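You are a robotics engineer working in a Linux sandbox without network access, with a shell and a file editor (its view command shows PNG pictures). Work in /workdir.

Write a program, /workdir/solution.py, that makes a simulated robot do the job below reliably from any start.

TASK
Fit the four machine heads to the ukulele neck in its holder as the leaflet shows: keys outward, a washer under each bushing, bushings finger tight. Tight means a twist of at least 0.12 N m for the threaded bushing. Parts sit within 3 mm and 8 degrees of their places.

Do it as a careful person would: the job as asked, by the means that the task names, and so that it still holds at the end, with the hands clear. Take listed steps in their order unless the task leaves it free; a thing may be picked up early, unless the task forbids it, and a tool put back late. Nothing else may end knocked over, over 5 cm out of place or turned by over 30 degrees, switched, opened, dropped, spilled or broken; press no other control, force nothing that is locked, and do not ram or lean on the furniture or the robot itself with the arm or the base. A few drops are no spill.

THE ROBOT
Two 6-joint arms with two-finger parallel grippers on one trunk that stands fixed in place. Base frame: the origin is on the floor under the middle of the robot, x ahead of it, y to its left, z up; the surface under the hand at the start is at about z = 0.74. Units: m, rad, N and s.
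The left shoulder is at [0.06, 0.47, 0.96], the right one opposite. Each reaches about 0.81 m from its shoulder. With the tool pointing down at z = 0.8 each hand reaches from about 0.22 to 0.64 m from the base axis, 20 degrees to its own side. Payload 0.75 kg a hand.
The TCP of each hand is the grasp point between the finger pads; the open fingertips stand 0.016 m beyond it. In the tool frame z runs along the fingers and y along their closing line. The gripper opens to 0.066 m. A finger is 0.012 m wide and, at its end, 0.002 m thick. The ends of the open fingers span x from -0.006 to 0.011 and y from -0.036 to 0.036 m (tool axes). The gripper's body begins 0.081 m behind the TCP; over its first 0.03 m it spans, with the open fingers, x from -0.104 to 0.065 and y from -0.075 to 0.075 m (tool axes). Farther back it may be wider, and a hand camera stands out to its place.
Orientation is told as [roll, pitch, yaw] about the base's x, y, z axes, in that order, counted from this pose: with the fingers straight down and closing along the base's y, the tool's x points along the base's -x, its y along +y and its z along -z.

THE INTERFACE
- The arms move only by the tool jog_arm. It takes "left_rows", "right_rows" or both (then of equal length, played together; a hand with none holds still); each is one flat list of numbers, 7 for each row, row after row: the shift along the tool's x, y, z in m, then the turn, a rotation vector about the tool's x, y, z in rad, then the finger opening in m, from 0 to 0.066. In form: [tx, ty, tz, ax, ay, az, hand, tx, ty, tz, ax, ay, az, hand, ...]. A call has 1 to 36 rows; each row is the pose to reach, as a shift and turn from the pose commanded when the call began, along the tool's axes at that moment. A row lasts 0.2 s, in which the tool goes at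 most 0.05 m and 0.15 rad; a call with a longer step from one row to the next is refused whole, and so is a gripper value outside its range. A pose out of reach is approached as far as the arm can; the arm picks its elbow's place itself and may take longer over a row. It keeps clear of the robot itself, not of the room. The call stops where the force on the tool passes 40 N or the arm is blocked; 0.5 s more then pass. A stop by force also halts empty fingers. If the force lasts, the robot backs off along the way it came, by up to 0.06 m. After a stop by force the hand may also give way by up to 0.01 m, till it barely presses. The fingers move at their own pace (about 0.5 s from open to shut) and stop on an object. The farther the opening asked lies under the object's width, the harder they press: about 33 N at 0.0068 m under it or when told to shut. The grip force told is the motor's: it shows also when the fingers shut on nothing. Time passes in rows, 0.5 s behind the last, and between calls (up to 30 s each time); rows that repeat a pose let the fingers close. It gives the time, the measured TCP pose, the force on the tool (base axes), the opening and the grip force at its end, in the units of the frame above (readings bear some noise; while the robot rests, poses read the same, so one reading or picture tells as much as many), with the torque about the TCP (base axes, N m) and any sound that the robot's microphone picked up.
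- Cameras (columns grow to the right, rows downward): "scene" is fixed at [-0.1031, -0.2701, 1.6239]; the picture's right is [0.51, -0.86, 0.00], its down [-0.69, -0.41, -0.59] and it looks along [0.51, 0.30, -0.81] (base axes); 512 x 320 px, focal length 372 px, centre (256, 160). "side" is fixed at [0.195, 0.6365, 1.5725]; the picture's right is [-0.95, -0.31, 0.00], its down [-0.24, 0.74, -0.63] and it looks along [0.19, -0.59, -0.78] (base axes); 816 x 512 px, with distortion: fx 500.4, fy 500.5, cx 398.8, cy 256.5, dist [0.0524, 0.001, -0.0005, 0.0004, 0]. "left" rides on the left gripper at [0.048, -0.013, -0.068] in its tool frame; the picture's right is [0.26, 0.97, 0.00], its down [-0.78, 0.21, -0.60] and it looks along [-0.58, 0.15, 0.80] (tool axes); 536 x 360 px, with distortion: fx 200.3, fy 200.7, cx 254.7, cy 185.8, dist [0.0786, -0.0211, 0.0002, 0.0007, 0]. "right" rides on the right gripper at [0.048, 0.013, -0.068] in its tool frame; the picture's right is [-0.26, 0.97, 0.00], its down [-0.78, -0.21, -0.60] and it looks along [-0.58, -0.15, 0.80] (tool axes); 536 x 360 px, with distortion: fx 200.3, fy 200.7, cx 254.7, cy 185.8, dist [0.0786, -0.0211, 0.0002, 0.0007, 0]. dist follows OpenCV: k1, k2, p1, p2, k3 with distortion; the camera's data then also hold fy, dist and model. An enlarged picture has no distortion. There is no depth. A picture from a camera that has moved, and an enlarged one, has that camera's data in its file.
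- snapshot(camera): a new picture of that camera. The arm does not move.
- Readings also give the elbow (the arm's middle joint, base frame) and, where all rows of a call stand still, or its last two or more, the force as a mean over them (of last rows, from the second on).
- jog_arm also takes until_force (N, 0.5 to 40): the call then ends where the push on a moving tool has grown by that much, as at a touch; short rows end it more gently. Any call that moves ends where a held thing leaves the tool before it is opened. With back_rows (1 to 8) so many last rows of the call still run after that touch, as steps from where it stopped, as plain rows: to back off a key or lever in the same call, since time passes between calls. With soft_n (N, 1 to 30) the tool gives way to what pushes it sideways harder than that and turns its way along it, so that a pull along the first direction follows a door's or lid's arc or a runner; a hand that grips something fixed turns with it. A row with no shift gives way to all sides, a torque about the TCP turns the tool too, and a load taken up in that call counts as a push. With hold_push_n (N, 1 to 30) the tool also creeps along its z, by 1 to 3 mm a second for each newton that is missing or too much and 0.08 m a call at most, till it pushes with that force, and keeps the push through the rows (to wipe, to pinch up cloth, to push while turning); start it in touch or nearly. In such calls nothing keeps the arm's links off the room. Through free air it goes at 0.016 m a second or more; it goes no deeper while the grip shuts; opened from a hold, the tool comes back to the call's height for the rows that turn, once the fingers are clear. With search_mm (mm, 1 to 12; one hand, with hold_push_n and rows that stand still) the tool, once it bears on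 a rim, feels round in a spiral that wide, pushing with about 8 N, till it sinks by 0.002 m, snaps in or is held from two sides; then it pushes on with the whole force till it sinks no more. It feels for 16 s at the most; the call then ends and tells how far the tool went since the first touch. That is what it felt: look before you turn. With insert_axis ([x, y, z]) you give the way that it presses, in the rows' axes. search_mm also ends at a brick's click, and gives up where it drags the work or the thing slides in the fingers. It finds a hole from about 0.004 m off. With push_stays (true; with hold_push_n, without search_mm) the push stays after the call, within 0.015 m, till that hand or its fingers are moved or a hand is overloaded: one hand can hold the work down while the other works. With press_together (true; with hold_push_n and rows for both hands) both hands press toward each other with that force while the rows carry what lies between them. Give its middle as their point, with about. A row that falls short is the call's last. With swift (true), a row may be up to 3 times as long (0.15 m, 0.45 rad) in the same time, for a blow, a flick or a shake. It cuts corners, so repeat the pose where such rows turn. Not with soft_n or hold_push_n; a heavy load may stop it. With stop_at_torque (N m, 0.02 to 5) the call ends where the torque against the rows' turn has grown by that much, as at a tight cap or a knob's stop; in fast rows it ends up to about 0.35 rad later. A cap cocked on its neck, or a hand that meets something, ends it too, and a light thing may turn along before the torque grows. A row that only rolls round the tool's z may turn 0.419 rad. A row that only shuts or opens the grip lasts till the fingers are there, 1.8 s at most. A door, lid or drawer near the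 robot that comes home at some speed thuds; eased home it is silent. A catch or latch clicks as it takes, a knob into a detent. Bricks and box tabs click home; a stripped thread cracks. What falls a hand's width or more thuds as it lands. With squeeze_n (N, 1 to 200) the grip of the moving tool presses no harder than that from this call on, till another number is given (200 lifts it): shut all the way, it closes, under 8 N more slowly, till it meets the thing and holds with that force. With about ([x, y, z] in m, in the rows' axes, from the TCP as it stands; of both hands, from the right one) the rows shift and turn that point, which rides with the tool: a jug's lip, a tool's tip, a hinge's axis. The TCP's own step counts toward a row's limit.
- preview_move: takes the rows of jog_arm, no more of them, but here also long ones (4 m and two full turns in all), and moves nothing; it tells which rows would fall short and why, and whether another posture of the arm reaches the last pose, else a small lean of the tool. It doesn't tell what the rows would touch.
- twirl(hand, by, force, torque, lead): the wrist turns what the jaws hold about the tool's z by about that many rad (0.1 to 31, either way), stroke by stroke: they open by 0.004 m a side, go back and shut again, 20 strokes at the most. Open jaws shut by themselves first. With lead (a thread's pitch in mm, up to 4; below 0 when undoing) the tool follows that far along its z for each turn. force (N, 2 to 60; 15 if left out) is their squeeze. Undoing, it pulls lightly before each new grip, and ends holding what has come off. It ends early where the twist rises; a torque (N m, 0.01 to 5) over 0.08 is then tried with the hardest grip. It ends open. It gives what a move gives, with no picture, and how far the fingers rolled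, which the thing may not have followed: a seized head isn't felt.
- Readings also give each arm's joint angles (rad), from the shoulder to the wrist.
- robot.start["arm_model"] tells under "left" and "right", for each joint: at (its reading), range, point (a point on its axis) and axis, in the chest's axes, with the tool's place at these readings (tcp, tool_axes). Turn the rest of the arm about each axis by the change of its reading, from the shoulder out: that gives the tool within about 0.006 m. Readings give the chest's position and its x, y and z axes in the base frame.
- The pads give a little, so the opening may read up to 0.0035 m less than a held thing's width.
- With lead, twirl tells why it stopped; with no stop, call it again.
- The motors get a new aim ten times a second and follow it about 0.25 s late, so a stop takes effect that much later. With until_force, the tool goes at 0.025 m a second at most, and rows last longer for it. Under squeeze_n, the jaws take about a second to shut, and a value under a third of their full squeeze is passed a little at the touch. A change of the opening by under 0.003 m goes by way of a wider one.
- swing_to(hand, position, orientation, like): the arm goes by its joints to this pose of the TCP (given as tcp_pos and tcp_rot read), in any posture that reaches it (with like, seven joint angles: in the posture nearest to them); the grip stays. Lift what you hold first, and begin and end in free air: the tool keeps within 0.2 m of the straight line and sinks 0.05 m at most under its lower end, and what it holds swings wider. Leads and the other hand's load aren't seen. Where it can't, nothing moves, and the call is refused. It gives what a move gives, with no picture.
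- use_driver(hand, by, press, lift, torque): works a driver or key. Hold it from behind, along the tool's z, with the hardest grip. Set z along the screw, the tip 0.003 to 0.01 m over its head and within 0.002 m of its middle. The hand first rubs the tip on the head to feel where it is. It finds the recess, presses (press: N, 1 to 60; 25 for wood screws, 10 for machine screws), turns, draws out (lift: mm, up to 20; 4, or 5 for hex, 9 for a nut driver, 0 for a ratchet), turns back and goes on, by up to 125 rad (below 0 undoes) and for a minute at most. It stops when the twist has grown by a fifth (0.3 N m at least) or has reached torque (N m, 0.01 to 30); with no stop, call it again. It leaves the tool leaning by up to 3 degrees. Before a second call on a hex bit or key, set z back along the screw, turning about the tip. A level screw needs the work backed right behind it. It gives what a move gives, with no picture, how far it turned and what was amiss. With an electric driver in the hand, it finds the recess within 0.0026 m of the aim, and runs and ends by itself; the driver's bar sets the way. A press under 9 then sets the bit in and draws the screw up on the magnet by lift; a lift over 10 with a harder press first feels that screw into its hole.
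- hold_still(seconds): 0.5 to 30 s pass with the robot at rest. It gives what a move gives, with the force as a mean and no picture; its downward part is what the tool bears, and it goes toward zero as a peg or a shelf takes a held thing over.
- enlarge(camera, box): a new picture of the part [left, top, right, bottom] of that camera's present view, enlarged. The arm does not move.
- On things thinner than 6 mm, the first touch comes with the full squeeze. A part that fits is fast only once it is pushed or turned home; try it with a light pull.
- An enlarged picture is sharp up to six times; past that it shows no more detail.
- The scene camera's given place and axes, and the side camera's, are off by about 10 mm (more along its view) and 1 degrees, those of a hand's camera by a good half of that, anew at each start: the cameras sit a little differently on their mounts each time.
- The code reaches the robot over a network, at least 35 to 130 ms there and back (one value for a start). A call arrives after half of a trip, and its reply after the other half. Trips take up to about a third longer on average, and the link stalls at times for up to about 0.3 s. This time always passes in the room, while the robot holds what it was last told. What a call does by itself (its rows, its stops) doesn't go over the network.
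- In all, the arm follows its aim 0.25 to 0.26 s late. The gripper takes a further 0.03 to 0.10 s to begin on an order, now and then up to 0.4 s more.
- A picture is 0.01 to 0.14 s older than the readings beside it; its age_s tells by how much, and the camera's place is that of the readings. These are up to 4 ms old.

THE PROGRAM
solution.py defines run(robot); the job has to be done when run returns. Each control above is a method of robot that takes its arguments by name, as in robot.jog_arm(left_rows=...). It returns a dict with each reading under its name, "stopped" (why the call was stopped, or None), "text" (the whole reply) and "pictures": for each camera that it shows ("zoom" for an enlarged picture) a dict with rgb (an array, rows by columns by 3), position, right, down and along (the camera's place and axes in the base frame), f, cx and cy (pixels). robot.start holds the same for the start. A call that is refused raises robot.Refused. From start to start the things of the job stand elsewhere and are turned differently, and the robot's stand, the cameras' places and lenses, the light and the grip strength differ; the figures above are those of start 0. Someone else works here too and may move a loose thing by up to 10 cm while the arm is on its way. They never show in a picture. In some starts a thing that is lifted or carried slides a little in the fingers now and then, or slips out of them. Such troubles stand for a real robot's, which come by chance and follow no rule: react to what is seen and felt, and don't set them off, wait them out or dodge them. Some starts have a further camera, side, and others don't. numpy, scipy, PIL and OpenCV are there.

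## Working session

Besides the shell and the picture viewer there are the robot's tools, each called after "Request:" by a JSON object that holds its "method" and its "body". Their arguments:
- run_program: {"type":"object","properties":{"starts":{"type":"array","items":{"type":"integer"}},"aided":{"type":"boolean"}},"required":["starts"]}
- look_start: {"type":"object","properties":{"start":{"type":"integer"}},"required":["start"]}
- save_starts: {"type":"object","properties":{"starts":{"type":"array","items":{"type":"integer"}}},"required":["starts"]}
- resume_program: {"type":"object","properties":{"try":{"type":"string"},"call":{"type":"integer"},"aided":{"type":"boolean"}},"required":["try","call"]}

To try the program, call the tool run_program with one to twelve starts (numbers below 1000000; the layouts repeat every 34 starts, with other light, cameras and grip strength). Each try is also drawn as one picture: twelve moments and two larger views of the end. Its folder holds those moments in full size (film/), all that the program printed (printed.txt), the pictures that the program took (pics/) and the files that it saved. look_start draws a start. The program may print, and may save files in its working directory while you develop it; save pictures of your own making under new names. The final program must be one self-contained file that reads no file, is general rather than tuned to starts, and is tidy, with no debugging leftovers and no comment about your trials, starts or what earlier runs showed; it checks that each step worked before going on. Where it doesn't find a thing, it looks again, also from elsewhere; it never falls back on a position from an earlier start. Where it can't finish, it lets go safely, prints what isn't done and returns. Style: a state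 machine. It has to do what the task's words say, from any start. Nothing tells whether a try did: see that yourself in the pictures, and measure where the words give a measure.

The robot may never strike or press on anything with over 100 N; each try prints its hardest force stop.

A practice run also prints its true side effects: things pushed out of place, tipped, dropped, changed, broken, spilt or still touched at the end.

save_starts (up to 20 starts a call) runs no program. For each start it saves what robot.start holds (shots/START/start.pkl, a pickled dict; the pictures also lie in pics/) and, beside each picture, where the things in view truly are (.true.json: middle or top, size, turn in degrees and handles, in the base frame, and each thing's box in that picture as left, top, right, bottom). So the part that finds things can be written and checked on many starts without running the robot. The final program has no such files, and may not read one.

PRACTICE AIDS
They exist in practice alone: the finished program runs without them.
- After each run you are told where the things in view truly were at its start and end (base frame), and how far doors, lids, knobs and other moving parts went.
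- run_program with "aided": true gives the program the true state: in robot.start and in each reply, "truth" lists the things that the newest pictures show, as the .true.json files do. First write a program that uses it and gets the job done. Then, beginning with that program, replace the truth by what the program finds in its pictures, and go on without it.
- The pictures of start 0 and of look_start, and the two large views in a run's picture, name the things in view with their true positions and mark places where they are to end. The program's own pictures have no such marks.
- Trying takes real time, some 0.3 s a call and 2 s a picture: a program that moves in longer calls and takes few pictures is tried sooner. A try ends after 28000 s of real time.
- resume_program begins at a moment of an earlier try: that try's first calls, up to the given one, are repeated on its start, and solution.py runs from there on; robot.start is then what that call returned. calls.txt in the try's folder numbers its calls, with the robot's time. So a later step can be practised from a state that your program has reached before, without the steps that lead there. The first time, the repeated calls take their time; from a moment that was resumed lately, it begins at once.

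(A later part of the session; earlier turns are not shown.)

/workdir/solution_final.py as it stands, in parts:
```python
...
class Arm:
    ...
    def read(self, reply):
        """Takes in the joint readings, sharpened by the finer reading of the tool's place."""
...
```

Request:
{"method": "run_program", "body": {"starts": [309,312,314,331], "aided": false}}

```text
start 309: the program ran to its end; ended at 2412 s after 1373 calls; force stops 0; side effects: wn bush0 is still touched; picture: runs/046_start309/film.png
truly, at the start (base frame, m): machine head middle [0.395, -0.065, 0.765], turned 102.0 degrees; machine head middle [0.56, -0.092, 0.765], turned 151.0 degrees; machine head middle [0.457, -0.135, 0.765], turned 111.0 degrees; machine head middle [0.419, -0.217, 0.765], turned 43.0 degrees; bass ukulele neck middle [0.267, 0.272, 0.754], turned -83.0 degrees; washer middle [0.265, -0.083, 0.759], turned -90.0 degrees; washer middle [0.265, -0.128, 0.759], turned -90.0 degrees; washer middle [0.265, -0.173, 0.759], turned -90.0 degrees; washer middle [0.265, -0.218, 0.759], turned -90.0 degrees; threaded bushing middle [0.391, -0.124, 0.749], turned -108.0 degrees; threaded bushing middle [0.503, -0.059, 0.747], turned -141.0 degrees; threaded bushing middle [0.498, -0.228, 0.747], turned 106.0 degrees; washer board middle [0.29, -0.15, 0.749], turned -90.0 degrees; leaflet middle [0.733, 0.086, 0.873], turned -98.0 degrees
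truly, at the end (base frame, m): machine head middle [0.415, 0.044, 0.783], turned 88.0 degrees; machine head middle [0.415, 0.098, 0.783], turned 88.0 degrees; machine head middle [0.495, 0.097, 0.783], turned -91.0 degrees; machine head middle [0.495, 0.042, 0.783], turned -92.0 degrees; bass ukulele neck middle [0.455, 0.225, 0.788], turned -90.0 degrees; washer middle [0.478, 0.043, 0.789], turned 149.0 degrees; washer middle [0.432, 0.043, 0.789], turned 167.0 degrees; washer middle [0.478, 0.097, 0.789], turned 88.0 degrees; washer middle [0.432, 0.097, 0.789], turned 120.0 degrees; threaded bushing middle [0.432, 0.097, 0.792], turned 101.0 degrees; threaded bushing middle [0.478, 0.043, 0.789], turned 157.0 degrees; threaded bushing middle [0.432, 0.043, 0.789], turned 114.0 degrees; leaflet middle [0.733, 0.086, 0.873], turned -98.0 degrees; washer board middle [0.29, -0.15, 0.749], turned -90.0 degrees
Place: the machine head has turned in the fingers.
stroke 1212.8 gap 0.0175 torque [0.34, 0.21, 0.25] 
stroke 1214.9 gap 0.0179 torque [-0.15, -0.28, 0.04] 
stroke 1226.6 gap 0.0187 torque [-0.26, -0.26, 0.24] 
stroke 1671.5 gap 0.0175 torque [0.26, 0.13, 0.29] 
stroke 1673.6 gap 0.0179 torque [-0.15, -0.29, 0.03] 
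stroke 1680.2 gap 0.0175 torque [0.25, 0.19, 0.25] 
stroke 1682.3 gap 0.0179 torque [-0.16, -0.26, -0.02] 
stroke 2158.3 gap 0.0187 torque [-0.17, -0.31, 0.06] 
stroke 2169.5 gap 0.0187 torque [0.25, 0.08, 0.14] 
Test cut off by the wall clock.

start 312: the program ran to its end; ended at 3301 s after 1892 calls; force stops 0; side effects: none; picture: runs/046_start312/film.png
truly, at the start (base frame, m): machine head middle [0.635, -0.206, 0.765], turned -104.0 degrees; machine head middle [0.376, -0.279, 0.765], turned 11.0 degrees; machine head middle [0.42, -0.115, 0.765], turned -50.0 degrees; machine head middle [0.514, -0.139, 0.765], turned -112.0 degrees; bass ukulele neck middle [0.274, 0.181, 0.754], turned -91.0 degrees; washer middle [0.258, -0.112, 0.759], turned -96.0 degrees; washer middle [0.253, -0.157, 0.759], turned -96.0 degrees; washer middle [0.248, -0.202, 0.759], turned -96.0 degrees; washer middle [0.244, -0.246, 0.759], turned -96.0 degrees; threaded bushing middle [0.656, -0.268, 0.747], turned 124.0 degrees; threaded bushing middle [0.356, 0.134, 0.747], turned -52.0 degrees; threaded bushing middle [0.474, -0.198, 0.747], turned 57.0 degrees; threaded bushing middle [0.565, -0.215, 0.747], turned 18.0 degrees; washer board middle [0.276, -0.182, 0.749], turned -96.0 degrees; leaflet middle [0.7, 0.081, 0.873], turned -101.0 degrees
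truly, at the end (base frame, m): machine head middle [0.495, 0.047, 0.783], turned -91.0 degrees; machine head middle [0.415, -0.007, 0.783], turned 89.0 degrees; machine head middle [0.415, 0.047, 0.783], turned 90.0 degrees; machine head middle [0.495, -0.007, 0.783], turned -90.0 degrees; bass ukulele neck middle [0.455, 0.175, 0.788], turned -90.0 degrees; washer middle [0.479, 0.048, 0.789], turned 161.0 degrees; washer middle [0.253, -0.155, 0.768], turned -28.0 degrees; washer middle [0.478, -0.007, 0.789], turned 172.0 degrees; washer middle [0.432, -0.007, 0.789], turned 131.0 degrees; threaded bushing middle [0.656, -0.268, 0.747], turned 124.0 degrees; threaded bushing middle [0.356, 0.134, 0.747], turned -52.0 degrees; threaded bushing middle [0.474, -0.198, 0.747], turned 57.0 degrees; threaded bushing middle [0.565, -0.215, 0.747], turned 18.0 degrees; control knob middle [0.28, 0.5, 0.758], turned -90.0 degrees; control knob middle [0.35, 0.5, 0.758], turned -90.0 degrees; switch tip middle [0.28, 0.57, 0.759], turned -90.0 degrees
Place: the washer has left the fingers.
Choose: no washer was found.
Choose: no washer was found.
Choose: no washer was found.
Choose: no washer was found.
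Choose: no washer was found.
Choose: no washer was found.
Choose: no washer was found.
Choose: no washer was found.
Choose: no washer was found.
Choose: no washer was found.
Choose: no washer was found.
Choose: no washer was found.
Choose: no washer was found.
Not done - washer: 1 not fitted; bushing: 4 not fitted.

start 314: the program ran to its end; ended at 2358 s after 1287 calls; force stops 0; side effects: wn bush1 is still touched; picture: runs/046_start314/film.png
truly, at the start (base frame, m): machine head middle [0.443, -0.037, 0.765], turned -131.0 degrees; machine head middle [0.628, -0.05, 0.765], turned -19.0 degrees; machine head middle [0.495, -0.131, 0.765], turned -56.0 degrees; machine head middle [0.512, -0.195, 0.765], turned 93.0 degrees; bass ukulele neck middle [0.33, 0.229, 0.754], turned -95.0 degrees; washer middle [0.31, -0.106, 0.759], turned -89.0 degrees; washer middle [0.311, -0.151, 0.759], turned -89.0 degrees; washer middle [0.311, -0.196, 0.759], turned -89.0 degrees; washer middle [0.312, -0.241, 0.759], turned -89.0 degrees; threaded bushing middle [0.61, -0.22, 0.747], turned -61.0 degrees; threaded bushing middle [0.564, -0.053, 0.747], turned -11.0 degrees; threaded bushing middle [0.528, -0.037, 0.747], turned 81.0 degrees; threaded bushing middle [0.423, -0.211, 0.747], turned 5.0 degrees; washer board middle [0.336, -0.173, 0.749], turned -89.0 degrees
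truly, at the end (base frame, m): machine head middle [0.545, 0.043, 0.783], turned -91.0 degrees; machine head middle [0.465, 0.098, 0.783], turned 88.0 degrees; machine head middle [0.545, 0.097, 0.783], turned -92.0 degrees; machine head middle [0.465, 0.044, 0.783], turned 88.0 degrees; bass ukulele neck middle [0.505, 0.225, 0.788], turned -90.0 degrees; washer middle [0.528, 0.043, 0.789], turned -110.0 degrees; washer middle [0.482, 0.043, 0.789], turned 142.0 degrees; washer middle [0.482, 0.097, 0.789], turned -112.0 degrees; washer middle [0.528, 0.097, 0.789], turned -116.0 degrees; threaded bushing middle [0.528, 0.043, 0.789], turned -13.0 degrees; threaded bushing middle [0.482, 0.097, 0.793], turned 140.0 degrees; threaded bushing middle [0.482, 0.043, 0.789], turned 58.0 degrees; threaded bushing middle [0.528, 0.097, 0.789], turned 144.0 degrees; leaflet middle [0.78, 0.092, 0.873], turned -86.0 degrees; washer board middle [0.335, -0.171, 0.749], turned -90.0 degrees
Pick: the machine head isn't seen in the fingers.
stroke 1346.5 gap 0.0183 torque [-0.04, -0.35, 0.11] 
stroke 1359.8 gap 0.0187 torque [-0.08, -0.29, 0.16] 
stroke 1742.0 gap 0.0179 torque [0.24, 0.17, 0.12] 
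stroke 1749.6 gap 0.0179 torque [-0.07, -0.08, 0.13] 
stroke 2151.6 gap 0.0187 torque [0.34, 0.22, 0.04] 
stroke 2158.8 gap 0.0183 torque [-0.01, -0.39, 0.03] 
Test cut off by the wall clock.

start 331: the program ran to its end; ended at 2298 s after 1379 calls; force stops 0; side effects: none; picture: runs/046_start331/film.png
truly, at the start (base frame, m): machine head middle [0.453, -0.052, 0.765], turned 12.0 degrees; machine head middle [0.516, 0.006, 0.765], turned -177.0 degrees; machine head middle [0.567, -0.177, 0.765], turned -67.0 degrees; machine head middle [0.384, -0.148, 0.765], turned -162.0 degrees; bass ukulele neck middle [0.27, 0.288, 0.754], turned -85.0 degrees; washer middle [0.233, -0.038, 0.759], turned -77.0 degrees; washer middle [0.243, -0.082, 0.759], turned -77.0 degrees; washer middle [0.253, -0.126, 0.759], turned -77.0 degrees; washer middle [0.262, -0.169, 0.759], turned -77.0 degrees; threaded bushing middle [0.298, -0.088, 0.757], turned 81.0 degrees; threaded bushing middle [0.456, 0.026, 0.747], turned 93.0 degrees; threaded bushing middle [0.391, -0.07, 0.747], turned 12.0 degrees; threaded bushing middle [0.34, 0.03, 0.747], turned -125.0 degrees; washer board middle [0.272, -0.098, 0.749], turned -77.0 degrees; leaflet middle [0.66, 0.164, 0.873], turned -91.0 degrees
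truly, at the end (base frame, m): machine head middle [0.415, 0.093, 0.783], turned 89.0 degrees; machine head middle [0.495, 0.092, 0.783], turned -92.0 degrees; machine head middle [0.495, 0.147, 0.783], turned -91.0 degrees; machine head middle [0.415, 0.148, 0.783], turned 88.0 degrees; bass ukulele neck middle [0.455, 0.275, 0.788], turned -90.0 degrees; washer middle [0.478, 0.093, 0.789], turned 55.0 degrees; washer middle [0.432, 0.093, 0.789], turned 48.0 degrees; washer middle [0.478, 0.147, 0.789], turned 61.0 degrees; washer middle [0.432, 0.147, 0.789], turned 66.0 degrees; threaded bushing middle [0.432, 0.093, 0.789], turned 77.0 degrees; threaded bushing middle [0.478, 0.147, 0.789], turned 117.0 degrees; threaded bushing middle [0.432, 0.147, 0.789], turned -6.0 degrees; threaded bushing middle [0.478, 0.093, 0.789], turned -151.0 degrees; leaflet middle [0.66, 0.164, 0.873], turned -91.0 degrees; washer board middle [0.272, -0.098, 0.749], turned -77.0 degrees
stroke 1062.5 gap 0.0173 torque [0.26, 0.15, 0.27] 
stroke 1072.6 gap 0.0184 torque [0.15, 0.0, 0.02] 
stroke 1078.8 gap 0.0173 torque [-0.09, -0.27, 0.24] 
stroke 1086.5 gap 0.0184 torque [-0.1, -0.25, 0.03] 
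stroke 1479.7 gap 0.0187 torque [-0.06, 0.06, 0.13] 
stroke 1486.7 gap 0.0187 torque [-0.01, 0.1, 0.21] 
stroke 1874.7 gap 0.0187 torque [-0.04, 0.07, 0.12] 
stroke 1883.5 gap 0.0187 torque [0.17, 0.2, 0.1] 
stroke 2274.0 gap 0.0173 torque [-0.01, 0.08, 0.25] 
stroke 2276.0 gap 0.0184 torque [0.09, 0.22, 0.13] 
stroke 2289.2 gap 0.0184 torque [-0.14, -0.25, 0.05] 
Test cut off by the wall clock.
```

```bash
cd /workdir && cp solution_final.py solution.py && python3 -c "import ast;ast.parse(open('solution.py').read())" && grep -cE "Watched|OutOfTime|import time" solution.py; tail -3 solution.py
```

```text
0

def run(robot):
    Job(robot).run()
```

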